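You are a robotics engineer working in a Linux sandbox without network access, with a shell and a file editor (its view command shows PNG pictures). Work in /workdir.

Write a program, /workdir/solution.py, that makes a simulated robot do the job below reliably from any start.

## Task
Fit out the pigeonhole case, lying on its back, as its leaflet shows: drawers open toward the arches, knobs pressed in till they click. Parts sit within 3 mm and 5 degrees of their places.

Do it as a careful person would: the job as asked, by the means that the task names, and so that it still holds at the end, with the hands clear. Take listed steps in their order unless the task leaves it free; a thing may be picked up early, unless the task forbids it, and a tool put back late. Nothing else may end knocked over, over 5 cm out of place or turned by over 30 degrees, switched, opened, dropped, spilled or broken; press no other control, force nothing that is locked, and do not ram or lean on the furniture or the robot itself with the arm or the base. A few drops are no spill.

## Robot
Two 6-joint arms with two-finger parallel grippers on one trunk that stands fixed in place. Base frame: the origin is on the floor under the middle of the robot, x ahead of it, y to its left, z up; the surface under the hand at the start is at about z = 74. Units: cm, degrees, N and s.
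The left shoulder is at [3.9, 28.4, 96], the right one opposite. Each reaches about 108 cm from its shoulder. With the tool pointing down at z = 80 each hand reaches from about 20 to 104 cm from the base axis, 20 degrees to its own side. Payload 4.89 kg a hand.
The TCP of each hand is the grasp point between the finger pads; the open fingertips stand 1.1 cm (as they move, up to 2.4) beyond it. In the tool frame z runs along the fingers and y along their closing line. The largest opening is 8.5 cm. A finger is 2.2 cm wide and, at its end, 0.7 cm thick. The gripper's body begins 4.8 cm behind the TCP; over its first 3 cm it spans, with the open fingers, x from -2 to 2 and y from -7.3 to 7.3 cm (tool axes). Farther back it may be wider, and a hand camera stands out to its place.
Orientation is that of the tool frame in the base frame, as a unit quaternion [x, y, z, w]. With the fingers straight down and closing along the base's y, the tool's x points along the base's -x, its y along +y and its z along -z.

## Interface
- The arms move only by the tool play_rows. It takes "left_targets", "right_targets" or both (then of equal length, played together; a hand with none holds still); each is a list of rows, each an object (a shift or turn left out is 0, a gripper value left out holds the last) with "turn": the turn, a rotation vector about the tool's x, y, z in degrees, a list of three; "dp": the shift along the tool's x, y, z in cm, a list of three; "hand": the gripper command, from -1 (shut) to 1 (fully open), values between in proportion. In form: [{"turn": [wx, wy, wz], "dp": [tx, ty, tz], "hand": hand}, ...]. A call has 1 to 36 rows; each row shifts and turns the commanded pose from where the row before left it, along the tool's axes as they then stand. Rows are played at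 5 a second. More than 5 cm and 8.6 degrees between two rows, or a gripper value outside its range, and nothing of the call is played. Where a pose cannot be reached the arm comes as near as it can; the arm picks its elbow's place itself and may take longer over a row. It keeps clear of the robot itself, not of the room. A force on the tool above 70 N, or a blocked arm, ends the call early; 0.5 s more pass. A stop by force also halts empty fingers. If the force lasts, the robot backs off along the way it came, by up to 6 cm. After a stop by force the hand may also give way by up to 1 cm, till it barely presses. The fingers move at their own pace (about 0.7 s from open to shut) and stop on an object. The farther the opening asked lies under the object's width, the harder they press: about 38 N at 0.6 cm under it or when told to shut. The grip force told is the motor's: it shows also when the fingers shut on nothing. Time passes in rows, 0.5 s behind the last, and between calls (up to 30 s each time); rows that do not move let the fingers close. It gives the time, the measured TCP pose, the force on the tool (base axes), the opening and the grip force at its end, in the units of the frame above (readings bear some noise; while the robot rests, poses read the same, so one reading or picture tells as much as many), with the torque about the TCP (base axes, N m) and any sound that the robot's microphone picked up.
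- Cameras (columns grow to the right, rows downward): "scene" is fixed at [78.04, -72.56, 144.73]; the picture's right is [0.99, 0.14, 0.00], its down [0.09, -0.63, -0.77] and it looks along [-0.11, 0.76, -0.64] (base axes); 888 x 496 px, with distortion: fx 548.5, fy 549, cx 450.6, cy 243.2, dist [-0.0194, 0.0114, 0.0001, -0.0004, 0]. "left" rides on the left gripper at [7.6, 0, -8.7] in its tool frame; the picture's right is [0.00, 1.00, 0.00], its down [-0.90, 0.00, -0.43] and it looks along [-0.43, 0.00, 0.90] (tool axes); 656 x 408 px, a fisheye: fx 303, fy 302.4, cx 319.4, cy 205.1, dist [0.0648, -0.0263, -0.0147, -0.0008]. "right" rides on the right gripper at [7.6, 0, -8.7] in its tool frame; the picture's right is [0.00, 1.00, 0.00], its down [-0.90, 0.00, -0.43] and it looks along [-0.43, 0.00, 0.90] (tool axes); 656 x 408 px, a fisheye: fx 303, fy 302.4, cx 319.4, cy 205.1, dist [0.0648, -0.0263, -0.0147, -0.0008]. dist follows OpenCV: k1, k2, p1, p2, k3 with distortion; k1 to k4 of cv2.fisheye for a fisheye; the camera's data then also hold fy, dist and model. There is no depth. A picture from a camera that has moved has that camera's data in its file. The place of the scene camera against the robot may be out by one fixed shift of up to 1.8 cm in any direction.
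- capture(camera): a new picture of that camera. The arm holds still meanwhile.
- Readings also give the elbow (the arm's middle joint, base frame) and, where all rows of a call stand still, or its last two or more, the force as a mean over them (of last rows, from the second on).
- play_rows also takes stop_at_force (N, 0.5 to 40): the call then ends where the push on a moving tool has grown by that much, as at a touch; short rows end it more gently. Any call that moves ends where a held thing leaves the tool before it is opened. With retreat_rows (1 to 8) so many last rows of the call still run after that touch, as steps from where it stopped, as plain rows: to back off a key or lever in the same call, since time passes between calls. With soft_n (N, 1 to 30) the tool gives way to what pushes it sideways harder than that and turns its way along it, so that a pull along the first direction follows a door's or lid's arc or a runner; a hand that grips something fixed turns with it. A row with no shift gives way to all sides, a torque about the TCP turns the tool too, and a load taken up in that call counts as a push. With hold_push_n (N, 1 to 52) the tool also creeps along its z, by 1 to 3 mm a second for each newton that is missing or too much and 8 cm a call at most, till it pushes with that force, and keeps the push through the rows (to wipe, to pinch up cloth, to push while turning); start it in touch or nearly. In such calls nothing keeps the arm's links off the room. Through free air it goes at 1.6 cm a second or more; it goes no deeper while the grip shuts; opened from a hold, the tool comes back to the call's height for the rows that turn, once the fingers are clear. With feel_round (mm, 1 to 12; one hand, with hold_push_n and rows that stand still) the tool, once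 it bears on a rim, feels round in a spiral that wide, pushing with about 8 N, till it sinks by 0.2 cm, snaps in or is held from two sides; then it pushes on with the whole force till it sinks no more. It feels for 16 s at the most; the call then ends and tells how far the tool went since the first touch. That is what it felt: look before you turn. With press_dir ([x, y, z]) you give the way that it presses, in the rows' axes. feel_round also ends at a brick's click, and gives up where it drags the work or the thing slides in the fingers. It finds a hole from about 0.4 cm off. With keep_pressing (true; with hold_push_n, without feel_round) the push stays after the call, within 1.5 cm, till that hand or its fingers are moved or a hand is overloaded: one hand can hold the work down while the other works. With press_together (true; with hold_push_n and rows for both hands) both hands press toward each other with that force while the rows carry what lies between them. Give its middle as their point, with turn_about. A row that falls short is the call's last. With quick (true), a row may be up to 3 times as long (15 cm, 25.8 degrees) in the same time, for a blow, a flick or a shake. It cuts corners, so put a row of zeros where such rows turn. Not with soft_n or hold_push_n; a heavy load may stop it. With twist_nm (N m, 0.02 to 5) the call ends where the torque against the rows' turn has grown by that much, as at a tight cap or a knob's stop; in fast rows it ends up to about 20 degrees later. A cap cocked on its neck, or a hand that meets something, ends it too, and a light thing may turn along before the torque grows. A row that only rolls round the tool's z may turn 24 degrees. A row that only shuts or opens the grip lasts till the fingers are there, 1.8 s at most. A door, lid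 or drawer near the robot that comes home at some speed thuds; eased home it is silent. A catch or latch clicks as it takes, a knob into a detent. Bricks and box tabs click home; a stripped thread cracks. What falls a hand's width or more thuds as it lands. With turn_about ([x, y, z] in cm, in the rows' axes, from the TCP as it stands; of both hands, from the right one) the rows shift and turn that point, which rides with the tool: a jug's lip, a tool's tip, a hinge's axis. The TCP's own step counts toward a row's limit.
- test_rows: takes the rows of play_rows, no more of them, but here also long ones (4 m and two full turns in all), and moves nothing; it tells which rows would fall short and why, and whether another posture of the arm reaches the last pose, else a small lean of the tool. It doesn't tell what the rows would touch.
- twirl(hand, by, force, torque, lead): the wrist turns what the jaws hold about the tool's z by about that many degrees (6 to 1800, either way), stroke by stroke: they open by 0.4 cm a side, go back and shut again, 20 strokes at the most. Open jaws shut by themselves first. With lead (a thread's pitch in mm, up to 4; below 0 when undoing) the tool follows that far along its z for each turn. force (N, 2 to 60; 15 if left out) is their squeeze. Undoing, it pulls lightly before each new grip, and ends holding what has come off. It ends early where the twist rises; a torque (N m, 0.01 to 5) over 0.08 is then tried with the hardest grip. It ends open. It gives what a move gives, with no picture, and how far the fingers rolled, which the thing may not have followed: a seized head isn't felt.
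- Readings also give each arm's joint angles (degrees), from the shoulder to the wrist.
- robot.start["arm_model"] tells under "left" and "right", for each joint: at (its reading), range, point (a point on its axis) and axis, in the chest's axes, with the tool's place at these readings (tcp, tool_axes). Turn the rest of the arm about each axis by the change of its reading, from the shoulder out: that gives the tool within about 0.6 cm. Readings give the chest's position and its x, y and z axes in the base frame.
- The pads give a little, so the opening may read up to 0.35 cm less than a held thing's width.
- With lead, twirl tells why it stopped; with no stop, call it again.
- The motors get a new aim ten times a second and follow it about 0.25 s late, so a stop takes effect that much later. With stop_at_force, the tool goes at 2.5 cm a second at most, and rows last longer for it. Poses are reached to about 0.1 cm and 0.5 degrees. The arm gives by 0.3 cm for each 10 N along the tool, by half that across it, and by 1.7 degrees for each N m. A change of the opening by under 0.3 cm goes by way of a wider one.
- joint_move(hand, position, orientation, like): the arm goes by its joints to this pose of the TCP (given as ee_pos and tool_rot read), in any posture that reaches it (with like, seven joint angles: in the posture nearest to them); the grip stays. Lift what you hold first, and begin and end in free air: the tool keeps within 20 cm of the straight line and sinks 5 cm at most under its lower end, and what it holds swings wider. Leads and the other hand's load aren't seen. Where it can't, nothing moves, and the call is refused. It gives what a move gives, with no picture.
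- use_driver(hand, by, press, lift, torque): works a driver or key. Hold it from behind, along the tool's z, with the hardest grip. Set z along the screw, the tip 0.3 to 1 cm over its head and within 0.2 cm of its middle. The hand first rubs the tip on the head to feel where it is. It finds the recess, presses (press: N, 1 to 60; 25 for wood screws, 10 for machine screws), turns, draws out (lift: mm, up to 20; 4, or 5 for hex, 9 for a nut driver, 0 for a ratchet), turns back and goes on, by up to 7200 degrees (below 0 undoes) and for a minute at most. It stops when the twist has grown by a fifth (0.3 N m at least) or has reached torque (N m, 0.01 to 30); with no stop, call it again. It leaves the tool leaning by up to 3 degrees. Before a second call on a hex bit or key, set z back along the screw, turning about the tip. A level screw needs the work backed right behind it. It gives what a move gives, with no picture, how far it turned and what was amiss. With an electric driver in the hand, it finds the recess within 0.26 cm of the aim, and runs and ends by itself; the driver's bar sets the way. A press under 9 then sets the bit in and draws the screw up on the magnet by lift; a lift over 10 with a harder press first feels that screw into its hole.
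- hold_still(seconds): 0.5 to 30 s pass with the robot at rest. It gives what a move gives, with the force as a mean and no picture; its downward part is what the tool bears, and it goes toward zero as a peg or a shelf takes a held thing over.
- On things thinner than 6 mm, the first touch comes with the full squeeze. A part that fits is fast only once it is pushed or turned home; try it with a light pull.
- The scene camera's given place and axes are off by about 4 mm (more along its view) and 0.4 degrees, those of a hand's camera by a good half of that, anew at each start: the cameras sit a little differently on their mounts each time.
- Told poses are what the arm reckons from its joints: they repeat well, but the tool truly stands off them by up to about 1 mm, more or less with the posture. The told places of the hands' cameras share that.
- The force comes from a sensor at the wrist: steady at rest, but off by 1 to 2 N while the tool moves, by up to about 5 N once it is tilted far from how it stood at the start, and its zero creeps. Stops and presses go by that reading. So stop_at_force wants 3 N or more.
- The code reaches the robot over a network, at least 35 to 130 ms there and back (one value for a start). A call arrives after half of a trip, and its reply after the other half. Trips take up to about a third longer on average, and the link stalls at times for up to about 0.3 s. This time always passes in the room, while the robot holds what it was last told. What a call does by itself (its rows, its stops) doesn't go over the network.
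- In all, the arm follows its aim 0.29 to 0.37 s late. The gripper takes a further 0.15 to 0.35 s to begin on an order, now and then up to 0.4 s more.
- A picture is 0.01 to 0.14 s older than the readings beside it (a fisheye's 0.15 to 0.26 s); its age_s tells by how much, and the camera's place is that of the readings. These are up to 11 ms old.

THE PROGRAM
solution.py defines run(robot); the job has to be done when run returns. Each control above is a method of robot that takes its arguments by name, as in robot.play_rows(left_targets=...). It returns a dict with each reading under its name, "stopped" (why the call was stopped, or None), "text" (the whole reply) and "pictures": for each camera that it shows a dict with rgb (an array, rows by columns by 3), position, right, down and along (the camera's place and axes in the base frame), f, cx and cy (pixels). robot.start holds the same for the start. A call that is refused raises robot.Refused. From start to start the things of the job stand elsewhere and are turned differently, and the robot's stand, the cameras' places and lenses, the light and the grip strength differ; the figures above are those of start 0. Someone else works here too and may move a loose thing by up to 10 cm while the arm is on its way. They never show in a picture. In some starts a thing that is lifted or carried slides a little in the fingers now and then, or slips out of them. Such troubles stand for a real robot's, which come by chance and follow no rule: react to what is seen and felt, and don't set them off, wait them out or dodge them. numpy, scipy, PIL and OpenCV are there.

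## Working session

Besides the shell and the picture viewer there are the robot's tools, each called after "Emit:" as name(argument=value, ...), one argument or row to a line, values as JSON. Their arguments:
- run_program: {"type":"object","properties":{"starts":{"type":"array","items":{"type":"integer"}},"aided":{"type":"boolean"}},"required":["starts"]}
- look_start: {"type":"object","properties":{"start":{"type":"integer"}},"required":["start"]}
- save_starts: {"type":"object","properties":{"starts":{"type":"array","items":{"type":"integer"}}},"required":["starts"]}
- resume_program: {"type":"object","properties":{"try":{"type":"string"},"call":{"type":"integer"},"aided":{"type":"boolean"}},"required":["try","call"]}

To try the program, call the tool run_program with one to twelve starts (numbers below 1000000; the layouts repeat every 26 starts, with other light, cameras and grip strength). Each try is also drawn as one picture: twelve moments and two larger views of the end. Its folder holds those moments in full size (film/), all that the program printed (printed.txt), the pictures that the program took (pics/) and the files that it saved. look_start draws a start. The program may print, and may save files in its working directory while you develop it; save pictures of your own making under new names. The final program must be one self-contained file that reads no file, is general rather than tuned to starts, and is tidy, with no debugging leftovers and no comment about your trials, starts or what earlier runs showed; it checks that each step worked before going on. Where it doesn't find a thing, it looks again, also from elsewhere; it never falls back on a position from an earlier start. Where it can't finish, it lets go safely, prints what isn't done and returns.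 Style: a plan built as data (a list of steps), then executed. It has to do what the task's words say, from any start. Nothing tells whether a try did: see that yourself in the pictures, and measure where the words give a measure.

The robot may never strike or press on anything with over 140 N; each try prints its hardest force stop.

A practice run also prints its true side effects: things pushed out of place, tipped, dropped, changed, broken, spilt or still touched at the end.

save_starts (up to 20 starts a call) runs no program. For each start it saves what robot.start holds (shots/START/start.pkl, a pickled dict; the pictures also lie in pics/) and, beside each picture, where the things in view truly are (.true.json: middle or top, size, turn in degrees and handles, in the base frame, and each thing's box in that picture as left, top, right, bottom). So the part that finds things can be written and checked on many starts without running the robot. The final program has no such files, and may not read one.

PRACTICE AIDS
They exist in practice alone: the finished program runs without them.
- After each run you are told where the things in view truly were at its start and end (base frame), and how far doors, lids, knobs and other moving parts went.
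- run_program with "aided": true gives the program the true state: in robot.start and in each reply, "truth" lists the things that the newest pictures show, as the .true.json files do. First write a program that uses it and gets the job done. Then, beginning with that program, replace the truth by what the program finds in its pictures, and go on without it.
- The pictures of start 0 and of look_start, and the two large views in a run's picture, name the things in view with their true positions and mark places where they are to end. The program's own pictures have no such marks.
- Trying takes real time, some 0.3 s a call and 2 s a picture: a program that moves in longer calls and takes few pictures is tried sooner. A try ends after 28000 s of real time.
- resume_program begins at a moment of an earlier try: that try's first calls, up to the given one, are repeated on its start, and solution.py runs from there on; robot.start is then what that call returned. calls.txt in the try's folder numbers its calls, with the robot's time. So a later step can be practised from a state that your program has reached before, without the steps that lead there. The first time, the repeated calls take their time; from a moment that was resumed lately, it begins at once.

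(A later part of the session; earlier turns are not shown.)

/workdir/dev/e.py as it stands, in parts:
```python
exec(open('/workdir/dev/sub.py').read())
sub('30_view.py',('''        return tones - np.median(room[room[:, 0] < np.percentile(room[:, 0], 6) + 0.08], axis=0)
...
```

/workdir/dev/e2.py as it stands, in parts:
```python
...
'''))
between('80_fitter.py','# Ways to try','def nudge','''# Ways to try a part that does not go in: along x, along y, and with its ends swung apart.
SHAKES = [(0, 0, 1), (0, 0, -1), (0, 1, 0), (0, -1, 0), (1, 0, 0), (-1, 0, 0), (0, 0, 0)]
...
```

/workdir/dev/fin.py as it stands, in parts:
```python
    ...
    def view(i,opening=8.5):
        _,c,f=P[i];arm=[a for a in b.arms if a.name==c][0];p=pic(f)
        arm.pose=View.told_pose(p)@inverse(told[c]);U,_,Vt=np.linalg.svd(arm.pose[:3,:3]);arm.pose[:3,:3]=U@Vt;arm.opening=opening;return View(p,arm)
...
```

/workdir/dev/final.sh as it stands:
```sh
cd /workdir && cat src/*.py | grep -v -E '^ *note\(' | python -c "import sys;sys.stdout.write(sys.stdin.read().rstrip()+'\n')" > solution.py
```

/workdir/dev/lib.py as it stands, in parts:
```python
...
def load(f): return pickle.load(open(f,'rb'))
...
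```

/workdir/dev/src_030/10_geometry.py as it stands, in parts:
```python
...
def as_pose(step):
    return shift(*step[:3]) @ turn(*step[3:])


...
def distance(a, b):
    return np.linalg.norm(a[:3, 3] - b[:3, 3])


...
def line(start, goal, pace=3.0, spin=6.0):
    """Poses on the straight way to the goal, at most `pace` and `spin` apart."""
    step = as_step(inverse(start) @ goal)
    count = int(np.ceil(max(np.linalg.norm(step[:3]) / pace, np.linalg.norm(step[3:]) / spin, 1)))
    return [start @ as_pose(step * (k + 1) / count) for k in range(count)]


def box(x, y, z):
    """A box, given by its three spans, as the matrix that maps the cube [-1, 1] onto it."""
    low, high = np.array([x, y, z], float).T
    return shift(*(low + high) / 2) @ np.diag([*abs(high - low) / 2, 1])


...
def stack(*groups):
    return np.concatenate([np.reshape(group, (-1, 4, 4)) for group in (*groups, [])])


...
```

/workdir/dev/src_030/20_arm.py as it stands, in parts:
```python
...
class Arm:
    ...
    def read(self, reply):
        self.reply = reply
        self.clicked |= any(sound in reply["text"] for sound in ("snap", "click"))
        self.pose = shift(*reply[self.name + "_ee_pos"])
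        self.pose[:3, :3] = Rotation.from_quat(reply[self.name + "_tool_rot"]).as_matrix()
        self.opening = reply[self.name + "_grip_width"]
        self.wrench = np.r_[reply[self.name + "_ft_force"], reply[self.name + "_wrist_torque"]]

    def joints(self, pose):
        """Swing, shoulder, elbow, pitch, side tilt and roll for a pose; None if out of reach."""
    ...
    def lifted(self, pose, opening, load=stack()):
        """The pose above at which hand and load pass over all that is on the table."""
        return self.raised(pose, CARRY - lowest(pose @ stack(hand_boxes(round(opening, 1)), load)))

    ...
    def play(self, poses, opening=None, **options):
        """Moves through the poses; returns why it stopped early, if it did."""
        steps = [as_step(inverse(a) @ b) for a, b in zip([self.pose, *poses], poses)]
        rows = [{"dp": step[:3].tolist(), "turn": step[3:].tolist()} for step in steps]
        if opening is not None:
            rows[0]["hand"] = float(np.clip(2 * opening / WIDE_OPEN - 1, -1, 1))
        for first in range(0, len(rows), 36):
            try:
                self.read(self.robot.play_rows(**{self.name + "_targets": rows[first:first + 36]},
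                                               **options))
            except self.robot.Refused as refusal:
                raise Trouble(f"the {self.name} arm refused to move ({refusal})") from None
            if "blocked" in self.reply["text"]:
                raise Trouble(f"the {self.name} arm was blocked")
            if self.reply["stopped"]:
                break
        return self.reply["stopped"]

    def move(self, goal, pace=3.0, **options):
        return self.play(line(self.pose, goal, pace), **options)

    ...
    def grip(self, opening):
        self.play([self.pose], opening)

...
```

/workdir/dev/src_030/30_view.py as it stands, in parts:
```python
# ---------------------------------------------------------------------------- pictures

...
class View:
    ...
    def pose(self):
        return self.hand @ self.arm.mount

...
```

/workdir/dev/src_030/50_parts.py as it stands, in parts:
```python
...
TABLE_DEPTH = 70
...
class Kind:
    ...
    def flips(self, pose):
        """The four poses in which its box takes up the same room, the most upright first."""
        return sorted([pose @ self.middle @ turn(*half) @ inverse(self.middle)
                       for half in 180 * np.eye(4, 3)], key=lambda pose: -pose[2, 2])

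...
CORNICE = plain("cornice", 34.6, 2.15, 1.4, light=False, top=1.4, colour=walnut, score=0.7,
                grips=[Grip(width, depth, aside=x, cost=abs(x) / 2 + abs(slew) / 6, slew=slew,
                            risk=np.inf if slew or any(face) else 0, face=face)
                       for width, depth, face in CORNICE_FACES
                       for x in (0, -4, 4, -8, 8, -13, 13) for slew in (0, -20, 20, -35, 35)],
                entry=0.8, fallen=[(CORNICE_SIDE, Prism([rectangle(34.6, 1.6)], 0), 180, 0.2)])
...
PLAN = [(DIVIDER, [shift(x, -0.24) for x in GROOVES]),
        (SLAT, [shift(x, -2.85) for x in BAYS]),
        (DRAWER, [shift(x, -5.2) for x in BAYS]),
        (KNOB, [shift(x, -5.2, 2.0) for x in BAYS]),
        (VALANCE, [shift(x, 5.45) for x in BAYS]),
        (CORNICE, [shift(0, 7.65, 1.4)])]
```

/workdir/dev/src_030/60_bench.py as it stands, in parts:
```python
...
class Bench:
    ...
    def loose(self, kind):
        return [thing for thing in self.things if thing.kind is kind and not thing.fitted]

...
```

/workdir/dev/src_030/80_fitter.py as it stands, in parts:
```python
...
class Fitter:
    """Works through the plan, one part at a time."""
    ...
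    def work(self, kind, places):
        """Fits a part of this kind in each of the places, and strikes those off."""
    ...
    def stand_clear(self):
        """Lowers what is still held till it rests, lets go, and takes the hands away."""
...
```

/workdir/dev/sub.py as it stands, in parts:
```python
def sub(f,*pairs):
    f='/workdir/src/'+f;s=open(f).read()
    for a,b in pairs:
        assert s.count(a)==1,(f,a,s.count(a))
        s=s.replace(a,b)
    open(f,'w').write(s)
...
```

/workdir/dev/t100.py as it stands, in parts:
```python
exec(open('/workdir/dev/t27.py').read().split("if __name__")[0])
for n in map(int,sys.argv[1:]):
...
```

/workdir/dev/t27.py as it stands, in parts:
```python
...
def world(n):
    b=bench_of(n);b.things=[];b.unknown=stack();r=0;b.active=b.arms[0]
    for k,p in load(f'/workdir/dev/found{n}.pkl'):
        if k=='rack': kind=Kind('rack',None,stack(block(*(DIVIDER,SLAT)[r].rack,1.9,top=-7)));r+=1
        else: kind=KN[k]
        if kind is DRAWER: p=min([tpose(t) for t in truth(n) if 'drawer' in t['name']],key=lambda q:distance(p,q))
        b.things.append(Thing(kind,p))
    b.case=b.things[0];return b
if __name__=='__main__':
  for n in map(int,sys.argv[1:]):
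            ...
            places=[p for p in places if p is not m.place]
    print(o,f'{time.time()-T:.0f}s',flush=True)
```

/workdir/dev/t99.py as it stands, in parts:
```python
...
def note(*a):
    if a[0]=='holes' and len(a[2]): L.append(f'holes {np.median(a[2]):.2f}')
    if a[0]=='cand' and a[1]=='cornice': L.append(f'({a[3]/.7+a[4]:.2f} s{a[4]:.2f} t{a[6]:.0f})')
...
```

Emit:
run_program(
  starts=[94,95,96,97,98,99,100,101,102,103,104,105],
)

```text
start 94: the program crashed; ended at 224 s after 101 calls; force stops 0; side effects: case divider1 is still touched; picture: runs/030_start94/film.png
truly, at the start (base frame, cm): pigeonhole case middle [69.7, 21.5, 79.2], turned 119.0 degrees; grooved divider middle [45.5, 40.5, 78.6], turned -45.0 degrees; grooved divider middle [48.9, 37.1, 78.6], turned -45.0 degrees; grooved divider middle [52.3, 33.7, 78.6], turned -45.0 degrees; shelf slat middle [83.2, -5.9, 78.6], turned -45.0 degrees; stamp drawer middle [37.1, 30.5, 78.2], turned -37.0 degrees; arched valance middle [49.6, 4.3, 74.4], turned -40.0 degrees; shelf slat middle [86.3, -2.8, 78.6], turned -45.0 degrees; stamp drawer middle [33.3, 22.4, 78.2], turned 115.0 degrees; arched valance middle [70.9, -10.8, 74.4], turned -47.0 degrees; shelf slat middle [89.4, 0.4, 78.6], turned -45.0 degrees; stamp drawer middle [42.3, 15.1, 78.2], turned 92.0 degrees; arched valance middle [62.0, -5.1, 74.4], turned -177.0 degrees; shelf slat middle [92.6, 3.5, 78.6], turned -45.0 degrees; stamp drawer middle [52.5, 10.6, 78.2], turned -63.0 degrees; arched valance middle [68.8, -1.6, 74.4], turned -51.0 degrees
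truly, at the end (base frame, cm): pigeonhole case middle [69.7, 21.5, 79.2], turned 119.0 degrees; grooved divider middle [45.5, 40.5, 78.7], turned -45.0 degrees; grooved divider middle [48.9, 37.1, 78.6], turned -45.0 degrees; grooved divider middle [52.3, 33.7, 78.6], turned -45.0 degrees; shelf slat middle [83.2, -5.9, 78.6], turned -45.0 degrees; stamp drawer middle [37.1, 30.5, 78.2], turned -37.0 degrees; arched valance middle [49.6, 4.3, 74.4], turned -40.0 degrees; shelf slat middle [86.3, -2.8, 78.6], turned -45.0 degrees; stamp drawer middle [33.3, 22.4, 78.2], turned 115.0 degrees; arched valance middle [70.9, -10.8, 74.4], turned -47.0 degrees; shelf slat middle [89.4, 0.4, 78.6], turned -45.0 degrees; stamp drawer middle [42.3, 15.1, 78.2], turned 92.0 degrees; arched valance middle [62.0, -5.1, 74.4], turned -177.0 degrees; shelf slat middle [92.6, 3.5, 78.6], turned -45.0 degrees; stamp drawer middle [52.5, 10.6, 78.2], turned -63.0 degrees; arched valance middle [68.8, -1.6, 74.4], turned -51.0 degrees
Traceback (most recent call last):
  File "solution.py", line 2049, in run
    fitter.work(kind, places)
    ~~~~~~~~~~~^^^^^^^^^^^^^^
  File "solution.py", line 2016, in work
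    (self.recover if failed else self.carry_out)(move)
    ~~~~~~~~~~~~~~~~~~~~~~~~~~~~~~~~~~~~~~~~~~~~^^^^^^
  File "solution.py", line 1979, in carry_out
    self.lift(move)
    ~~~~~~~~~^^^^^^
  File "solution.py", line 1728, in lift
    poses = line(arm.pose, clear, 0.5) + line(clear, inner, 1.5) * (distance(clear, inner) > 0.1)
                                         ~~~~~~~~~~~~~~~~~~~~~~~~^~~~~~~~~~~~~~~~~~~~~~~~~~~~~~~~
TypeError: can't multiply sequence by non-int of type 'numpy.bool'

start 95: the program crashed; ended at 209 s after 99 calls; force stops 0; side effects: case divider3 is still touched; picture: runs/030_start95/film.png
truly, at the start (base frame, cm): pigeonhole case middle [67.9, 15.3, 79.2], turned -68.0 degrees; grooved divider middle [41.9, 37.0, 78.6], turned -45.0 degrees; grooved divider middle [45.3, 33.6, 78.6], turned -45.0 degrees; grooved divider middle [48.7, 30.2, 78.6], turned -45.0 degrees; shelf slat middle [79.7, -9.4, 78.6], turned -45.0 degrees; stamp drawer middle [27.7, 24.2, 78.2], turned -120.0 degrees; arched valance middle [57.2, -3.5, 74.4], turned -53.0 degrees; shelf slat middle [82.8, -6.3, 78.6], turned -45.0 degrees; stamp drawer middle [35.0, 18.6, 78.2], turned -46.0 degrees; arched valance middle [47.9, -1.4, 74.4], turned -52.0 degrees; shelf slat middle [85.9, -3.2, 78.6], turned -45.0 degrees; stamp drawer middle [43.4, 11.8, 78.2], turned 132.0 degrees; arched valance middle [76.1, -13.1, 74.4], turned 135.0 degrees; shelf slat middle [89.0, -0.1, 78.6], turned -45.0 degrees; stamp drawer middle [50.2, 5.1, 78.2], turned -59.0 degrees; arched valance middle [66.1, -15.9, 74.4], turned 141.0 degrees
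truly, at the end (base frame, cm): pigeonhole case middle [67.9, 15.3, 79.2], turned -68.0 degrees; grooved divider middle [41.9, 37.0, 78.6], turned -45.0 degrees; grooved divider middle [45.3, 33.6, 78.6], turned -45.0 degrees; grooved divider middle [48.7, 30.3, 78.7], turned -45.0 degrees; shelf slat middle [79.7, -9.4, 78.6], turned -45.0 degrees; stamp drawer middle [27.7, 24.2, 78.2], turned -120.0 degrees; arched valance middle [57.2, -3.5, 74.4], turned -53.0 degrees; shelf slat middle [82.8, -6.3, 78.6], turned -45.0 degrees; stamp drawer middle [35.0, 18.6, 78.2], turned -46.0 degrees; arched valance middle [47.9, -1.4, 74.4], turned -52.0 degrees; shelf slat middle [85.9, -3.2, 78.6], turned -45.0 degrees; stamp drawer middle [43.4, 11.8, 78.2], turned 132.0 degrees; arched valance middle [76.1, -13.1, 74.4], turned 135.0 degrees; shelf slat middle [89.0, -0.1, 78.6], turned -45.0 degrees; stamp drawer middle [50.2, 5.1, 78.2], turned -59.0 degrees; arched valance middle [66.1, -15.9, 74.4], turned 141.0 degrees
Traceback (most recent call last):
  File "solution.py", line 2049, in run
    fitter.work(kind, places)
    ~~~~~~~~~~~^^^^^^^^^^^^^^
  File "solution.py", line 2016, in work
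    (self.recover if failed else self.carry_out)(move)
    ~~~~~~~~~~~~~~~~~~~~~~~~~~~~~~~~~~~~~~~~~~~~^^^^^^
  File "solution.py", line 1979, in carry_out
    self.lift(move)
    ~~~~~~~~~^^^^^^
  File "solution.py", line 1728, in lift
    poses = line(arm.pose, clear, 0.5) + line(clear, inner, 1.5) * (distance(clear, inner) > 0.1)
                                         ~~~~~~~~~~~~~~~~~~~~~~~~^~~~~~~~~~~~~~~~~~~~~~~~~~~~~~~~
TypeError: can't multiply sequence by non-int of type 'numpy.bool'

start 96: the program crashed; ended at 242 s after 105 calls; force stops 0; side effects: case divider1 is still touched; picture: runs/030_start96/film.png
truly, at the start (base frame, cm): pigeonhole case middle [69.7, 2.7, 79.2], turned 149.0 degrees; grooved divider middle [41.9, 22.8, 78.6], turned -45.0 degrees; grooved divider middle [45.3, 19.4, 78.6], turned -45.0 degrees; grooved divider middle [48.7, 16.1, 78.6], turned -45.0 degrees; shelf slat middle [79.7, -23.5, 78.6], turned -45.0 degrees; stamp drawer middle [27.7, 7.6, 78.2], turned 163.0 degrees; arched valance middle [49.9, -18.2, 74.4], turned 133.0 degrees; shelf slat middle [82.8, -20.4, 78.6], turned -45.0 degrees; stamp drawer middle [37.4, 1.4, 78.2], turned -117.0 degrees; arched valance middle [66.1, -28.5, 74.4], turned 6.0 degrees; shelf slat middle [85.9, -17.3, 78.6], turned -45.0 degrees; stamp drawer middle [43.2, -7.4, 78.2], turned -128.0 degrees; arched valance middle [58.1, -15.9, 74.4], turned -11.0 degrees; shelf slat middle [89.0, -14.2, 78.6], turned -45.0 degrees; stamp drawer middle [53.9, -7.3, 78.2], turned -44.0 degrees; arched valance middle [74.1, -24.6, 74.4], turned 153.0 degrees
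truly, at the end (base frame, cm): pigeonhole case middle [69.7, 2.7, 79.2], turned 149.0 degrees; grooved divider middle [41.9, 22.8, 78.7], turned -45.0 degrees; grooved divider middle [45.3, 19.4, 78.6], turned -45.0 degrees; grooved divider middle [48.7, 16.1, 78.6], turned -45.0 degrees; shelf slat middle [79.7, -23.5, 78.6], turned -45.0 degrees; stamp drawer middle [27.7, 7.6, 78.2], turned 163.0 degrees; arched valance middle [49.9, -18.2, 74.4], turned 133.0 degrees; shelf slat middle [82.8, -20.4, 78.6], turned -45.0 degrees; stamp drawer middle [37.4, 1.4, 78.2], turned -117.0 degrees; arched valance middle [66.1, -28.5, 74.4], turned 6.0 degrees; shelf slat middle [85.9, -17.3, 78.6], turned -45.0 degrees; stamp drawer middle [43.2, -7.4, 78.2], turned -128.0 degrees; arched valance middle [58.1, -15.9, 74.4], turned -11.0 degrees; shelf slat middle [89.0, -14.2, 78.6], turned -45.0 degrees; stamp drawer middle [53.9, -7.3, 78.2], turned -44.0 degrees; arched valance middle [74.1, -24.6, 74.4], turned 153.0 degrees
Traceback (most recent call last):
  File "solution.py", line 2049, in run
    fitter.work(kind, places)
    ~~~~~~~~~~~^^^^^^^^^^^^^^
  File "solution.py", line 2016, in work
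    (self.recover if failed else self.carry_out)(move)
    ~~~~~~~~~~~~~~~~~~~~~~~~~~~~~~~~~~~~~~~~~~~~^^^^^^
  File "solution.py", line 1979, in carry_out
    self.lift(move)
    ~~~~~~~~~^^^^^^
  File "solution.py", line 1728, in lift
    poses = line(arm.pose, clear, 0.5) + line(clear, inner, 1.5) * (distance(clear, inner) > 0.1)
                                         ~~~~~~~~~~~~~~~~~~~~~~~~^~~~~~~~~~~~~~~~~~~~~~~~~~~~~~~~
TypeError: can't multiply sequence by non-int of type 'numpy.bool'

start 97: the program crashed; ended at 206 s after 98 calls; force stops 0; side effects: case divider1 is still touched; picture: runs/030_start97/film.png
truly, at the start (base frame, cm): pigeonhole case middle [68.3, -4.7, 79.2], turned -47.0 degrees; grooved divider middle [45.5, 19.3, 78.6], turned -45.0 degrees; grooved divider middle [48.9, 15.9, 78.6], turned -45.0 degrees; grooved divider middle [52.3, 12.5, 78.6], turned -45.0 degrees; shelf slat middle [83.2, -27.1, 78.6], turned -45.0 degrees; stamp drawer middle [30.4, 4.9, 78.2], turned -109.0 degrees; arched valance middle [59.0, -21.4, 74.4], turned -50.0 degrees; shelf slat middle [86.3, -24.0, 78.6], turned -45.0 degrees; stamp drawer middle [38.5, 0.3, 78.2], turned -118.0 degrees; arched valance middle [69.8, -35.2, 74.4], turned 62.0 degrees; shelf slat middle [89.4, -20.9, 78.6], turned -45.0 degrees; stamp drawer middle [49.1, -7.6, 78.2], turned -31.0 degrees; arched valance middle [66.5, -21.4, 74.4], turned -45.0 degrees; shelf slat middle [92.6, -17.7, 78.6], turned -45.0 degrees; stamp drawer middle [53.0, -14.8, 78.2], turned -132.0 degrees; arched valance middle [82.5, -48.1, 74.4], turned -35.0 degrees
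truly, at the end (base frame, cm): pigeonhole case middle [68.3, -4.7, 79.2], turned -47.0 degrees; grooved divider middle [45.5, 19.3, 78.7], turned -45.0 degrees; grooved divider middle [48.9, 15.9, 78.6], turned -45.0 degrees; grooved divider middle [52.3, 12.5, 78.6], turned -45.0 degrees; shelf slat middle [83.2, -27.1, 78.6], turned -45.0 degrees; stamp drawer middle [30.4, 4.9, 78.2], turned -109.0 degrees; arched valance middle [59.0, -21.4, 74.4], turned -50.0 degrees; shelf slat middle [86.3, -24.0, 78.6], turned -45.0 degrees; stamp drawer middle [38.5, 0.3, 78.2], turned -118.0 degrees; arched valance middle [69.8, -35.2, 74.4], turned 62.0 degrees; shelf slat middle [89.4, -20.9, 78.6], turned -45.0 degrees; stamp drawer middle [49.1, -7.6, 78.2], turned -31.0 degrees; arched valance middle [66.5, -21.4, 74.4], turned -45.0 degrees; shelf slat middle [92.6, -17.7, 78.6], turned -45.0 degrees; stamp drawer middle [53.0, -14.8, 78.2], turned -132.0 degrees; arched valance middle [82.5, -48.1, 74.4], turned -35.0 degrees
Traceback (most recent call last):
  File "solution.py", line 2049, in run
    fitter.work(kind, places)
    ~~~~~~~~~~~^^^^^^^^^^^^^^
  File "solution.py", line 2016, in work
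    (self.recover if failed else self.carry_out)(move)
    ~~~~~~~~~~~~~~~~~~~~~~~~~~~~~~~~~~~~~~~~~~~~^^^^^^
  File "solution.py", line 1979, in carry_out
    self.lift(move)
    ~~~~~~~~~^^^^^^
  File "solution.py", line 1728, in lift
    poses = line(arm.pose, clear, 0.5) + line(clear, inner, 1.5) * (distance(clear, inner) > 0.1)
                                         ~~~~~~~~~~~~~~~~~~~~~~~~^~~~~~~~~~~~~~~~~~~~~~~~~~~~~~~~
TypeError: can't multiply sequence by non-int of type 'numpy.bool'

start 98: the program crashed; ended at 219 s after 101 calls; force stops 0; side effects: case divider1 is still touched; picture: runs/030_start98/film.png
truly, at the start (base frame, cm): pigeonhole case middle [74.0, 17.9, 79.2], turned 144.0 degrees; grooved divider middle [45.5, 40.5, 78.6], turned -45.0 degrees; grooved divider middle [48.9, 37.1, 78.6], turned -45.0 degrees; grooved divider middle [52.3, 33.7, 78.6], turned -45.0 degrees; shelf slat middle [83.2, -5.9, 78.6], turned -45.0 degrees; stamp drawer middle [42.7, 20.6, 78.2], turned -66.0 degrees; arched valance middle [64.0, -2.4, 74.4], turned 72.0 degrees; shelf slat middle [86.3, -2.8, 78.6], turned -45.0 degrees; stamp drawer middle [37.2, 14.7, 78.2], turned -27.0 degrees; arched valance middle [74.4, -22.5, 74.4], turned -39.0 degrees; shelf slat middle [89.4, 0.4, 78.6], turned -45.0 degrees; stamp drawer middle [31.3, 29.6, 78.2], turned -175.0 degrees; arched valance middle [59.9, 5.4, 74.4], turned -7.0 degrees; shelf slat middle [92.6, 3.5, 78.6], turned -45.0 degrees; stamp drawer middle [49.2, 12.2, 78.2], turned -41.0 degrees; arched valance middle [90.5, -21.3, 74.4], turned 44.0 degrees
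truly, at the end (base frame, cm): pigeonhole case middle [74.0, 17.9, 79.2], turned 144.0 degrees; grooved divider middle [45.5, 40.5, 78.7], turned -45.0 degrees; grooved divider middle [48.9, 37.1, 78.6], turned -45.0 degrees; grooved divider middle [52.3, 33.7, 78.6], turned -45.0 degrees; shelf slat middle [83.2, -5.9, 78.6], turned -45.0 degrees; stamp drawer middle [42.7, 20.6, 78.2], turned -66.0 degrees; arched valance middle [64.0, -2.4, 74.4], turned 72.0 degrees; shelf slat middle [86.3, -2.8, 78.6], turned -45.0 degrees; stamp drawer middle [37.2, 14.7, 78.2], turned -27.0 degrees; arched valance middle [74.4, -22.5, 74.4], turned -39.0 degrees; shelf slat middle [89.4, 0.4, 78.6], turned -45.0 degrees; stamp drawer middle [31.3, 29.6, 78.2], turned -175.0 degrees; arched valance middle [59.9, 5.4, 74.4], turned -7.0 degrees; shelf slat middle [92.6, 3.5, 78.6], turned -45.0 degrees; stamp drawer middle [49.2, 12.2, 78.2], turned -41.0 degrees; arched valance middle [90.5, -21.3, 74.4], turned 44.0 degrees
Traceback (most recent call last):
  File "solution.py", line 2049, in run
    fitter.work(kind, places)
    ~~~~~~~~~~~^^^^^^^^^^^^^^
  File "solution.py", line 2016, in work
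    (self.recover if failed else self.carry_out)(move)
    ~~~~~~~~~~~~~~~~~~~~~~~~~~~~~~~~~~~~~~~~~~~~^^^^^^
  File "solution.py", line 1979, in carry_out
    self.lift(move)
    ~~~~~~~~~^^^^^^
  File "solution.py", line 1728, in lift
    poses = line(arm.pose, clear, 0.5) + line(clear, inner, 1.5) * (distance(clear, inner) > 0.1)
                                         ~~~~~~~~~~~~~~~~~~~~~~~~^~~~~~~~~~~~~~~~~~~~~~~~~~~~~~~~
TypeError: can't multiply sequence by non-int of type 'numpy.bool'

start 99: the program crashed; ended at 219 s after 101 calls; force stops 0; side effects: case divider1 is still touched; picture: runs/030_start99/film.png
truly, at the start (base frame, cm): pigeonhole case middle [69.5, 20.5, 79.2], turned -57.0 degrees; grooved divider middle [45.5, 40.5, 78.6], turned -45.0 degrees; grooved divider middle [48.9, 37.1, 78.6], turned -45.0 degrees; grooved divider middle [52.3, 33.7, 78.6], turned -45.0 degrees; shelf slat middle [83.2, -5.9, 78.6], turned -45.0 degrees; stamp drawer middle [38.1, 29.9, 78.2], turned -125.0 degrees; arched valance middle [60.0, -1.1, 74.4], turned -38.0 degrees; shelf slat middle [86.3, -2.8, 78.6], turned -45.0 degrees; stamp drawer middle [41.7, 20.6, 78.2], turned -107.0 degrees; arched valance middle [69.1, -11.1, 74.4], turned -57.0 degrees; shelf slat middle [89.4, 0.4, 78.6], turned -45.0 degrees; stamp drawer middle [48.0, 13.8, 78.2], turned 162.0 degrees; arched valance middle [62.7, 3.9, 74.4], turned -56.0 degrees; shelf slat middle [92.6, 3.5, 78.6], turned -45.0 degrees; stamp drawer middle [52.2, 4.6, 78.2], turned -49.0 degrees; arched valance middle [72.2, -6.4, 74.4], turned -48.0 degrees
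truly, at the end (base frame, cm): pigeonhole case middle [69.5, 20.5, 79.2], turned -57.0 degrees; grooved divider middle [45.5, 40.5, 78.7], turned -45.0 degrees; grooved divider middle [48.9, 37.1, 78.6], turned -45.0 degrees; grooved divider middle [52.3, 33.7, 78.6], turned -45.0 degrees; shelf slat middle [83.2, -5.9, 78.6], turned -45.0 degrees; stamp drawer middle [38.1, 29.9, 78.2], turned -125.0 degrees; arched valance middle [60.0, -1.1, 74.4], turned -38.0 degrees; shelf slat middle [86.3, -2.8, 78.6], turned -45.0 degrees; stamp drawer middle [41.7, 20.6, 78.2], turned -107.0 degrees; arched valance middle [69.1, -11.1, 74.4], turned -57.0 degrees; shelf slat middle [89.4, 0.4, 78.6], turned -45.0 degrees; stamp drawer middle [48.0, 13.8, 78.2], turned 162.0 degrees; arched valance middle [62.7, 3.9, 74.4], turned -56.0 degrees; shelf slat middle [92.6, 3.5, 78.6], turned -45.0 degrees; stamp drawer middle [52.2, 4.6, 78.2], turned -49.0 degrees; arched valance middle [72.2, -6.4, 74.4], turned -48.0 degrees
Traceback (most recent call last):
  File "solution.py", line 2049, in run
    fitter.work(kind, places)
    ~~~~~~~~~~~^^^^^^^^^^^^^^
  File "solution.py", line 2016, in work
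    (self.recover if failed else self.carry_out)(move)
    ~~~~~~~~~~~~~~~~~~~~~~~~~~~~~~~~~~~~~~~~~~~~^^^^^^
  File "solution.py", line 1979, in carry_out
    self.lift(move)
    ~~~~~~~~~^^^^^^
  File "solution.py", line 1728, in lift
    poses = line(arm.pose, clear, 0.5) + line(clear, inner, 1.5) * (distance(clear, inner) > 0.1)
                                         ~~~~~~~~~~~~~~~~~~~~~~~~^~~~~~~~~~~~~~~~~~~~~~~~~~~~~~~~
TypeError: can't multiply sequence by non-int of type 'numpy.bool'

start 100: the program crashed; ended at 203 s after 95 calls; force stops 0; side effects: case divider1 is still touched; picture: runs/030_start100/film.png
truly, at the start (base frame, cm): pigeonhole case middle [73.3, 8.8, 79.2], turned -55.0 degrees; grooved divider middle [45.5, 26.4, 78.6], turned -45.0 degrees; grooved divider middle [48.9, 23.0, 78.6], turned -45.0 degrees; grooved divider middle [52.3, 19.6, 78.6], turned -45.0 degrees; shelf slat middle [83.2, -20.0, 78.6], turned -45.0 degrees; stamp drawer middle [43.8, 11.7, 78.2], turned 124.0 degrees; arched valance middle [58.2, -16.3, 74.4], turned -48.0 degrees; shelf slat middle [86.3, -16.9, 78.6], turned -45.0 degrees; stamp drawer middle [38.1, 3.7, 78.2], turned -46.0 degrees; arched valance middle [99.6, -28.1, 74.4], turned 49.0 degrees; shelf slat middle [89.4, -13.8, 78.6], turned -45.0 degrees; stamp drawer middle [46.8, -2.8, 78.2], turned -127.0 degrees; arched valance middle [62.7, -10.9, 74.4], turned -45.0 degrees; shelf slat middle [92.6, -10.7, 78.6], turned -45.0 degrees; stamp drawer middle [54.4, -6.8, 78.2], turned -117.0 degrees; arched valance middle [71.0, -23.5, 74.4], turned 99.0 degrees
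truly, at the end (base frame, cm): pigeonhole case middle [73.3, 8.8, 79.2], turned -55.0 degrees; grooved divider middle [45.4, 26.4, 78.7], turned -45.0 degrees; grooved divider middle [48.9, 23.0, 78.6], turned -45.0 degrees; grooved divider middle [52.3, 19.6, 78.6], turned -45.0 degrees; shelf slat middle [83.2, -20.0, 78.6], turned -45.0 degrees; stamp drawer middle [43.8, 11.7, 78.2], turned 124.0 degrees; arched valance middle [58.2, -16.3, 74.4], turned -48.0 degrees; shelf slat middle [86.3, -16.9, 78.6], turned -45.0 degrees; stamp drawer middle [38.1, 3.7, 78.2], turned -46.0 degrees; arched valance middle [99.6, -28.1, 74.4], turned 49.0 degrees; shelf slat middle [89.4, -13.8, 78.6], turned -45.0 degrees; stamp drawer middle [46.8, -2.8, 78.2], turned -127.0 degrees; arched valance middle [62.7, -10.9, 74.4], turned -45.0 degrees; shelf slat middle [92.6, -10.7, 78.6], turned -45.0 degrees; stamp drawer middle [54.4, -6.8, 78.2], turned -117.0 degrees; arched valance middle [71.0, -23.5, 74.4], turned 99.0 degrees
Traceback (most recent call last):
  File "solution.py", line 2049, in run
    fitter.work(kind, places)
    ~~~~~~~~~~~^^^^^^^^^^^^^^
  File "solution.py", line 2016, in work
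    (self.recover if failed else self.carry_out)(move)
    ~~~~~~~~~~~~~~~~~~~~~~~~~~~~~~~~~~~~~~~~~~~~^^^^^^
  File "solution.py", line 1979, in carry_out
    self.lift(move)
    ~~~~~~~~~^^^^^^
  File "solution.py", line 1728, in lift
    poses = line(arm.pose, clear, 0.5) + line(clear, inner, 1.5) * (distance(clear, inner) > 0.1)
                                         ~~~~~~~~~~~~~~~~~~~~~~~~^~~~~~~~~~~~~~~~~~~~~~~~~~~~~~~~
TypeError: can't multiply sequence by non-int of type 'numpy.bool'

start 101: the program crashed; ended at 212 s after 96 calls; force stops 0; side effects: case divider2 is still touched; picture: runs/030_start101/film.png
truly, at the start (base frame, cm): pigeonhole case middle [68.4, 9.3, 79.2], turned -45.0 degrees; grooved divider middle [45.5, 33.4, 78.6], turned -45.0 degrees; grooved divider middle [48.9, 30.1, 78.6], turned -45.0 degrees; grooved divider middle [52.3, 26.7, 78.6], turned -45.0 degrees; shelf slat middle [83.2, -12.9, 78.6], turned -45.0 degrees; stamp drawer middle [37.5, 15.0, 78.2], turned 125.0 degrees; arched valance middle [60.0, -11.9, 74.4], turned -22.0 degrees; shelf slat middle [86.3, -9.8, 78.6], turned -45.0 degrees; stamp drawer middle [33.6, 24.1, 78.2], turned 65.0 degrees; arched valance middle [65.5, -20.2, 74.4], turned -28.0 degrees; shelf slat middle [89.4, -6.7, 78.6], turned -45.0 degrees; stamp drawer middle [44.2, 5.9, 78.2], turned 113.0 degrees; arched valance middle [65.0, -6.8, 74.4], turned -41.0 degrees; shelf slat middle [92.6, -3.6, 78.6], turned -45.0 degrees; stamp drawer middle [55.5, -2.1, 78.2], turned 133.0 degrees; arched valance middle [71.4, -15.0, 74.4], turned 3.0 degrees
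truly, at the end (base frame, cm): pigeonhole case middle [68.4, 9.3, 79.2], turned -45.0 degrees; grooved divider middle [45.5, 33.4, 78.6], turned -45.0 degrees; grooved divider middle [48.9, 30.0, 78.7], turned -45.0 degrees; grooved divider middle [52.3, 26.7, 78.6], turned -45.0 degrees; shelf slat middle [83.2, -12.9, 78.6], turned -45.0 degrees; stamp drawer middle [37.5, 15.0, 78.2], turned 125.0 degrees; arched valance middle [60.0, -11.9, 74.4], turned -22.0 degrees; shelf slat middle [86.3, -9.8, 78.6], turned -45.0 degrees; stamp drawer middle [33.6, 24.1, 78.2], turned 65.0 degrees; arched valance middle [65.5, -20.2, 74.4], turned -28.0 degrees; shelf slat middle [89.4, -6.7, 78.6], turned -45.0 degrees; stamp drawer middle [44.2, 5.9, 78.2], turned 113.0 degrees; arched valance middle [65.0, -6.8, 74.4], turned -41.0 degrees; shelf slat middle [92.6, -3.6, 78.6], turned -45.0 degrees; stamp drawer middle [55.5, -2.1, 78.2], turned 133.0 degrees; arched valance middle [71.4, -15.0, 74.4], turned 3.0 degrees
Traceback (most recent call last):
  File "solution.py", line 2049, in run
    fitter.work(kind, places)
    ~~~~~~~~~~~^^^^^^^^^^^^^^
  File "solution.py", line 2016, in work
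    (self.recover if failed else self.carry_out)(move)
    ~~~~~~~~~~~~~~~~~~~~~~~~~~~~~~~~~~~~~~~~~~~~^^^^^^
  File "solution.py", line 1979, in carry_out
    self.lift(move)
    ~~~~~~~~~^^^^^^
  File "solution.py", line 1728, in lift
    poses = line(arm.pose, clear, 0.5) + line(clear, inner, 1.5) * (distance(clear, inner) > 0.1)
                                         ~~~~~~~~~~~~~~~~~~~~~~~~^~~~~~~~~~~~~~~~~~~~~~~~~~~~~~~~
TypeError: can't multiply sequence by non-int of type 'numpy.bool'

start 102: the program crashed; ended at 210 s after 101 calls; force stops 0; side effects: case divider1 is still touched; picture: runs/030_start102/film.png
truly, at the start (base frame, cm): pigeonhole case middle [72.8, 0.0, 79.2], turned 140.0 degrees; grooved divider middle [45.5, 19.3, 78.6], turned -45.0 degrees; grooved divider middle [48.9, 15.9, 78.6], turned -45.0 degrees; grooved divider middle [52.3, 12.5, 78.6], turned -45.0 degrees; shelf slat middle [83.2, -27.1, 78.6], turned -45.0 degrees; stamp drawer middle [44.0, 2.6, 78.2], turned 146.0 degrees; arched valance middle [61.7, -26.4, 74.4], turned -85.0 degrees; shelf slat middle [86.3, -24.0, 78.6], turned -45.0 degrees; stamp drawer middle [38.2, -4.3, 78.2], turned -137.0 degrees; arched valance middle [68.8, -34.7, 74.4], turned -110.0 degrees; shelf slat middle [89.4, -20.9, 78.6], turned -45.0 degrees; stamp drawer middle [42.4, -8.9, 78.2], turned -139.0 degrees; arched valance middle [50.0, -12.2, 74.4], turned -141.0 degrees; shelf slat middle [92.6, -17.7, 78.6], turned -45.0 degrees; stamp drawer middle [54.4, -17.2, 78.2], turned 63.0 degrees; arched valance middle [69.4, -24.9, 74.4], turned -49.0 degrees
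truly, at the end (base frame, cm): pigeonhole case middle [72.8, 0.0, 79.2], turned 140.0 degrees; grooved divider middle [45.5, 19.3, 78.7], turned -45.0 degrees; grooved divider middle [48.9, 15.9, 78.6], turned -45.0 degrees; grooved divider middle [52.3, 12.5, 78.6], turned -45.0 degrees; shelf slat middle [83.2, -27.1, 78.6], turned -45.0 degrees; stamp drawer middle [44.0, 2.6, 78.2], turned 146.0 degrees; arched valance middle [61.7, -26.4, 74.4], turned -85.0 degrees; shelf slat middle [86.3, -24.0, 78.6], turned -45.0 degrees; stamp drawer middle [38.2, -4.3, 78.2], turned -137.0 degrees; arched valance middle [68.8, -34.7, 74.4], turned -110.0 degrees; shelf slat middle [89.4, -20.9, 78.6], turned -45.0 degrees; stamp drawer middle [42.4, -8.9, 78.2], turned -139.0 degrees; arched valance middle [50.0, -12.2, 74.4], turned -141.0 degrees; shelf slat middle [92.6, -17.7, 78.6], turned -45.0 degrees; stamp drawer middle [54.4, -17.2, 78.2], turned 63.0 degrees; arched valance middle [69.4, -24.9, 74.4], turned -49.0 degrees
Traceback (most recent call last):
  File "solution.py", line 2049, in run
    fitter.work(kind, places)
    ~~~~~~~~~~~^^^^^^^^^^^^^^
  File "solution.py", line 2016, in work
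    (self.recover if failed else self.carry_out)(move)
    ~~~~~~~~~~~~~~~~~~~~~~~~~~~~~~~~~~~~~~~~~~~~^^^^^^
  File "solution.py", line 1979, in carry_out
    self.lift(move)
    ~~~~~~~~~^^^^^^
  File "solution.py", line 1728, in lift
    poses = line(arm.pose, clear, 0.5) + line(clear, inner, 1.5) * (distance(clear, inner) > 0.1)
                                         ~~~~~~~~~~~~~~~~~~~~~~~~^~~~~~~~~~~~~~~~~~~~~~~~~~~~~~~~
TypeError: can't multiply sequence by non-int of type 'numpy.bool'

start 103: the program crashed; ended at 176 s after 83 calls; force stops 0; side effects: case divider1 is still touched; picture: runs/030_start103/film.png
truly, at the start (base frame, cm): pigeonhole case middle [50.5, -37.8, 79.2], turned -90.0 degrees; grooved divider middle [50.8, -3.5, 78.6], turned -90.0 degrees; grooved divider middle [50.8, -8.3, 78.6], turned -90.0 degrees; grooved divider middle [50.8, -13.1, 78.6], turned -90.0 degrees; shelf slat middle [44.7, -63.0, 78.6], turned -90.0 degrees; stamp drawer middle [36.8, -4.0, 78.2], turned -71.0 degrees; arched valance middle [32.2, -34.6, 74.4], turned -150.0 degrees; shelf slat middle [49.1, -63.0, 78.6], turned -90.0 degrees; stamp drawer middle [29.8, -13.3, 78.2], turned -90.0 degrees; arched valance middle [30.9, -58.2, 74.4], turned -95.0 degrees; shelf slat middle [53.5, -63.0, 78.6], turned -90.0 degrees; stamp drawer middle [34.1, -23.3, 78.2], turned -45.0 degrees; arched valance middle [36.2, -45.0, 74.4], turned -91.0 degrees; shelf slat middle [57.9, -63.0, 78.6], turned -90.0 degrees; stamp drawer middle [29.3, -46.0, 78.2], turned 77.0 degrees; arched valance middle [36.2, -55.8, 74.4], turned -88.0 degrees
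truly, at the end (base frame, cm): pigeonhole case middle [50.5, -37.8, 79.2], turned -90.0 degrees; grooved divider middle [50.8, -3.5, 78.6], turned -90.0 degrees; grooved divider middle [50.8, -8.3, 78.6], turned -90.0 degrees; grooved divider middle [50.8, -13.1, 78.6], turned -90.0 degrees; shelf slat middle [44.7, -63.0, 78.6], turned -90.0 degrees; stamp drawer middle [36.8, -4.0, 78.2], turned -71.0 degrees; arched valance middle [32.2, -34.6, 74.4], turned -150.0 degrees; shelf slat middle [49.1, -63.0, 78.6], turned -90.0 degrees; stamp drawer middle [29.8, -13.3, 78.2], turned -90.0 degrees; arched valance middle [30.9, -58.2, 74.4], turned -95.0 degrees; shelf slat middle [53.5, -63.0, 78.6], turned -90.0 degrees; stamp drawer middle [34.1, -23.3, 78.2], turned -45.0 degrees; arched valance middle [36.2, -45.0, 74.4], turned -91.0 degrees; shelf slat middle [57.9, -63.0, 78.6], turned -90.0 degrees; stamp drawer middle [29.3, -46.0, 78.2], turned 77.0 degrees; arched valance middle [36.2, -55.8, 74.4], turned -88.0 degrees
Traceback (most recent call last):
  File "solution.py", line 2049, in run
    fitter.work(kind, places)
    ~~~~~~~~~~~^^^^^^^^^^^^^^
  File "solution.py", line 2016, in work
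    (self.recover if failed else self.carry_out)(move)
    ~~~~~~~~~~~~~~~~~~~~~~~~~~~~~~~~~~~~~~~~~~~~^^^^^^
  File "solution.py", line 1979, in carry_out
    self.lift(move)
    ~~~~~~~~~^^^^^^
  File "solution.py", line 1728, in lift
    poses = line(arm.pose, clear, 0.5) + line(clear, inner, 1.5) * (distance(clear, inner) > 0.1)
                                         ~~~~~~~~~~~~~~~~~~~~~~~~^~~~~~~~~~~~~~~~~~~~~~~~~~~~~~~~
TypeError: can't multiply sequence by non-int of type 'numpy.bool'

start 104: the program crashed; ended at 208 s after 98 calls; force stops 0; side effects: case divider3 is still touched; picture: runs/030_start104/film.png
truly, at the start (base frame, cm): pigeonhole case middle [64.9, 12.9, 79.2], turned -45.0 degrees; grooved divider middle [41.9, 37.0, 78.6], turned -45.0 degrees; grooved divider middle [45.3, 33.6, 78.6], turned -45.0 degrees; grooved divider middle [48.7, 30.2, 78.6], turned -45.0 degrees; shelf slat middle [79.7, -9.4, 78.6], turned -45.0 degrees; stamp drawer middle [28.6, 25.4, 78.2], turned -107.0 degrees; arched valance middle [46.8, 13.8, 74.4], turned 128.0 degrees; shelf slat middle [82.8, -6.3, 78.6], turned -45.0 degrees; stamp drawer middle [40.2, 9.5, 78.2], turned 38.0 degrees; arched valance middle [62.2, -15.7, 74.4], turned -10.0 degrees; shelf slat middle [85.9, -3.2, 78.6], turned -45.0 degrees; stamp drawer middle [33.9, 18.2, 78.2], turned -55.0 degrees; arched valance middle [59.2, -4.2, 74.4], turned -30.0 degrees; shelf slat middle [89.0, -0.1, 78.6], turned -45.0 degrees; stamp drawer middle [49.1, 1.0, 78.2], turned 127.0 degrees; arched valance middle [74.5, -9.1, 74.4], turned 137.0 degrees
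truly, at the end (base frame, cm): pigeonhole case middle [64.9, 12.9, 79.2], turned -45.0 degrees; grooved divider middle [41.9, 37.0, 78.6], turned -45.0 degrees; grooved divider middle [45.3, 33.6, 78.6], turned -45.0 degrees; grooved divider middle [48.7, 30.2, 78.7], turned -45.0 degrees; shelf slat middle [79.7, -9.4, 78.6], turned -45.0 degrees; stamp drawer middle [28.6, 25.4, 78.2], turned -107.0 degrees; arched valance middle [46.8, 13.8, 74.4], turned 128.0 degrees; shelf slat middle [82.8, -6.3, 78.6], turned -45.0 degrees; stamp drawer middle [40.2, 9.5, 78.2], turned 38.0 degrees; arched valance middle [62.2, -15.7, 74.4], turned -10.0 degrees; shelf slat middle [85.9, -3.2, 78.6], turned -45.0 degrees; stamp drawer middle [33.9, 18.2, 78.2], turned -55.0 degrees; arched valance middle [59.2, -4.2, 74.4], turned -30.0 degrees; shelf slat middle [89.0, -0.1, 78.6], turned -45.0 degrees; stamp drawer middle [49.1, 1.0, 78.2], turned 127.0 degrees; arched valance middle [74.5, -9.1, 74.4], turned 137.0 degrees
Traceback (most recent call last):
  File "solution.py", line 2049, in run
    fitter.work(kind, places)
    ~~~~~~~~~~~^^^^^^^^^^^^^^
  File "solution.py", line 2016, in work
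    (self.recover if failed else self.carry_out)(move)
    ~~~~~~~~~~~~~~~~~~~~~~~~~~~~~~~~~~~~~~~~~~~~^^^^^^
  File "solution.py", line 1979, in carry_out
    self.lift(move)
    ~~~~~~~~~^^^^^^
  File "solution.py", line 1728, in lift
    poses = line(arm.pose, clear, 0.5) + line(clear, inner, 1.5) * (distance(clear, inner) > 0.1)
                                         ~~~~~~~~~~~~~~~~~~~~~~~~^~~~~~~~~~~~~~~~~~~~~~~~~~~~~~~~
TypeError: can't multiply sequence by non-int of type 'numpy.bool'

start 105: the program crashed; ended at 233 s after 102 calls; force stops 0; side effects: case divider1 is still touched; picture: runs/030_start105/film.png
truly, at the start (base frame, cm): pigeonhole case middle [72.0, 5.8, 79.2], turned -45.0 degrees; grooved divider middle [49.0, 29.9, 78.6], turned -45.0 degrees; grooved divider middle [52.4, 26.5, 78.6], turned -45.0 degrees; grooved divider middle [55.8, 23.1, 78.6], turned -45.0 degrees; shelf slat middle [86.8, -16.5, 78.6], turned -45.0 degrees; stamp drawer middle [34.2, 12.1, 78.2], turned -36.0 degrees; arched valance middle [61.0, -14.6, 74.4], turned -9.0 degrees; shelf slat middle [89.9, -13.4, 78.6], turned -45.0 degrees; stamp drawer middle [43.1, 15.4, 78.2], turned 167.0 degrees; arched valance middle [56.9, -0.9, 74.4], turned 99.0 degrees; shelf slat middle [93.0, -10.3, 78.6], turned -45.0 degrees; stamp drawer middle [45.1, 4.5, 78.2], turned 137.0 degrees; arched valance middle [65.2, -9.0, 74.4], turned -42.0 degrees; shelf slat middle [96.1, -7.1, 78.6], turned -45.0 degrees; stamp drawer middle [78.6, 20.1, 78.2], turned -28.0 degrees; arched valance middle [74.6, -14.7, 74.4], turned -24.0 degrees
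truly, at the end (base frame, cm): pigeonhole case middle [72.0, 5.8, 79.2], turned -45.0 degrees; grooved divider middle [49.0, 29.9, 78.7], turned -45.0 degrees; grooved divider middle [52.4, 26.5, 78.6], turned -45.0 degrees; grooved divider middle [55.8, 23.1, 78.6], turned -45.0 degrees; shelf slat middle [86.8, -16.5, 78.6], turned -45.0 degrees; stamp drawer middle [34.2, 12.1, 78.2], turned -36.0 degrees; arched valance middle [61.0, -14.6, 74.4], turned -9.0 degrees; shelf slat middle [89.9, -13.4, 78.6], turned -45.0 degrees; stamp drawer middle [43.1, 15.4, 78.2], turned 167.0 degrees; arched valance middle [56.9, -0.9, 74.4], turned 99.0 degrees; shelf slat middle [93.0, -10.3, 78.6], turned -45.0 degrees; stamp drawer middle [45.1, 4.5, 78.2], turned 137.0 degrees; arched valance middle [65.2, -9.0, 74.4], turned -42.0 degrees; shelf slat middle [96.1, -7.1, 78.6], turned -45.0 degrees; stamp drawer middle [78.6, 20.1, 78.2], turned -28.0 degrees; arched valance middle [74.6, -14.7, 74.4], turned -24.0 degrees
Traceback (most recent call last):
  File "solution.py", line 2049, in run
    fitter.work(kind, places)
    ~~~~~~~~~~~^^^^^^^^^^^^^^
  File "solution.py", line 2016, in work
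    (self.recover if failed else self.carry_out)(move)
    ~~~~~~~~~~~~~~~~~~~~~~~~~~~~~~~~~~~~~~~~~~~~^^^^^^
  File "solution.py", line 1979, in carry_out
    self.lift(move)
    ~~~~~~~~~^^^^^^
  File "solution.py", line 1728, in lift
    poses = line(arm.pose, clear, 0.5) + line(clear, inner, 1.5) * (distance(clear, inner) > 0.1)
                                         ~~~~~~~~~~~~~~~~~~~~~~~~^~~~~~~~~~~~~~~~~~~~~~~~~~~~~~~~
TypeError: can't multiply sequence by non-int of type 'numpy.bool'
```

```bash
cd /workdir && export OMP_NUM_THREADS=1 && python - <<'EOF'
exec(open('/workdir/dev/sub.py').read())
sub('80_fitter.py',("""        poses = line(arm.pose, clear, 0.5) + line(clear, inner, 1.5) * (distance(clear, inner) > 0.1)
        arm.play(poses + line(inner, arm.lifted(inner, move.grip.opening, arm.load.boxes), 1.5))
""","""        inward = line(clear, inner, 1.5) if distance(clear, inner) > 0.1 else []
        arm.play(line(arm.pose, clear, 0.5) + inward
                 + line(inner, arm.lifted(inner, move.grip.opening, arm.load.boxes), 1.5))
"""))
EOF
cat > dev/t101.py <<'EOF'
"""dry run of carry_out/lift/pass_on/recover with a stub robot and stub vision"""
exec(open('/workdir/dev/t27.py').read().split("if __name__")[0])
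def fit(views,shape,pose,*a,**k): return pose,1.0
FAIL=[]
def agreement(view,shape,pose,blockers): return 0.0 if FAIL and view.arm is FAIL[0] else 1.0
class Rob:
    class Refused(Exception): pass
    def __init__(s,b): s.b=b;s.width=1;s.rows=0
    def reply(s):
        r={'text':'click','stopped':None}
        for a in s.b.arms:
            r.update({a.name+'_ee_pos':a.pose[:3,3],a.name+'_tool_rot':Rotation.from_matrix(a.pose[:3,:3]).as_quat(),a.name+'_grip_width':a.opening,a.name+'_ft_force':np.zeros(3),a.name+'_wrist_torque':np.zeros(3)})
        return r
    def hold_still(s,seconds): return s.reply()
    def capture(s,camera): return {'pictures':{camera:_PIC}}
    def play_rows(s,**k):
        import json;json.dumps(k)
        for a in s.b.arms:
            for row in k.get(a.name+'_targets',[]):
                assert np.linalg.norm(row['dp'])<5 and np.linalg.norm(row['turn'])<8.6
                a.pose=a.pose@as_pose(np.r_[row['dp'],row['turn']]);assert a.joints(a.pose) is not None
                if 'hand' in row: a.opening=(row['hand']+1)*4.25 or (s.width[a] if a in s.width else 0)
        return s.reply()
for n in map(int,sys.argv[1:]):
    b=world(n);b.unknown=stack(b.table @ box((0, b.length), (0, TABLE_DEPTH), (0, 10.2)));b.calibrated=list(b.arms);R=Rob(b);f=Fitter(b);T=time.time()
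    for a in b.arms: a.robot=R;a.pose=a.rest;a.opening=8.5
    f.finder.take_stock=lambda *k:None;f.finder.measure=lambda v,k,p,*a:(p,1.0);b.fit_case=lambda p:True
    again=[];f.look_again=lambda part:again.append(round(part.tilt))
    plan=f.planner.plan
    def planned(kind,places):
        m=plan(kind,places);R.width={l.arm:l.grip.width for l in (m,m.sequel) if l}
        if m.sequel and not again and not getattr(R,'once',0): R.once=1;FAIL.append(m.sequel.arm)
        else: FAIL.clear()
        if kind is CORNICE: print('  cornice',round(m.part.tilt),m.arm.name,bool(m.sequel),'fail' if FAIL else '')
        return m
    f.planner.plan=planned
    for kind,places in PLAN:
        if kind is CORNICE: c=b.loose(CORNICE)[0];c.pose=CORNICE.flips(c.pose)[-1]
        f.work(kind,list(places))
    f.stand_clear();print(n,'fitted',sum(t.fitted for t in b.things),'looked again',again,[a.load for a in b.arms],f'{time.time()-T:.0f}s',flush=True)
EOF
(timeout 400 python dev/t101.py 0 > /tmp/a.txt 2>&1 &  timeout 400 python dev/t101.py 7 > /tmp/b.txt 2>&1; wait); tail -12 /tmp/a.txt /tmp/b.txt 2>/dev/null || (tail -n 12 /tmp/a.txt; tail -n 12 /tmp/b.txt)
```

```text
Traceback (most recent call last):
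  File "/workdir/dev/t101.py", line 39, in <module>
    f.work(kind,list(places))
    ~~~~~~^^^^^^^^^^^^^^^^^^^
  File "/workdir/src/80_fitter.py", line 385, in work
    raise Trouble(f"too much went wrong with the {kind.name}")
Trouble: too much went wrong with the divider
Traceback (most recent call last):
  File "/workdir/dev/t101.py", line 39, in <module>
    f.work(kind,list(places))
    ~~~~~~^^^^^^^^^^^^^^^^^^^
  File "/workdir/src/80_fitter.py", line 385, in work
    raise Trouble(f"too much went wrong with the {kind.name}")
Trouble: too much went wrong with the divider
```

```bash
cd /workdir && export OMP_NUM_THREADS=1 && sed -i 's/^    again=\[\];/    f.push_home=lambda *a:0.0\n    def note(*a):\n        if a[0]=="trouble": print("  ",a[1])\n    again=[];/' dev/t101.py && (timeout 400 python dev/t101.py 0 > /tmp/a.txt 2>&1 &  timeout 400 python dev/t101.py 7 > /tmp/b.txt 2>&1; wait); tail -n 12 /tmp/a.txt; tail -n 12 /tmp/b.txt
```

```text
  cornice 180 right True fail
   the cornice is not where it was
  cornice 180 right True 
  cornice 90 left True 
  cornice 0 right False 
0 fitted 20 looked again [0] [None, None] 96s
  cornice 180 right True fail
   the cornice is not where it was
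  cornice 180 right True 
  cornice 90 right True 
  cornice 0 left False 
7 fitted 20 looked again [0] [None, None] 116s
```

```bash
cd /workdir && sh dev/final.sh; python dev/unused.py | head -1; awk 'length>104{print FILENAME": "FNR": "length}' solution.py; python -m py_compile solution.py; grep -c "note(" solution.py; cp solution.py dev/final_031.py; cp -r src dev/src_031
```

```text
unused top run
0
```

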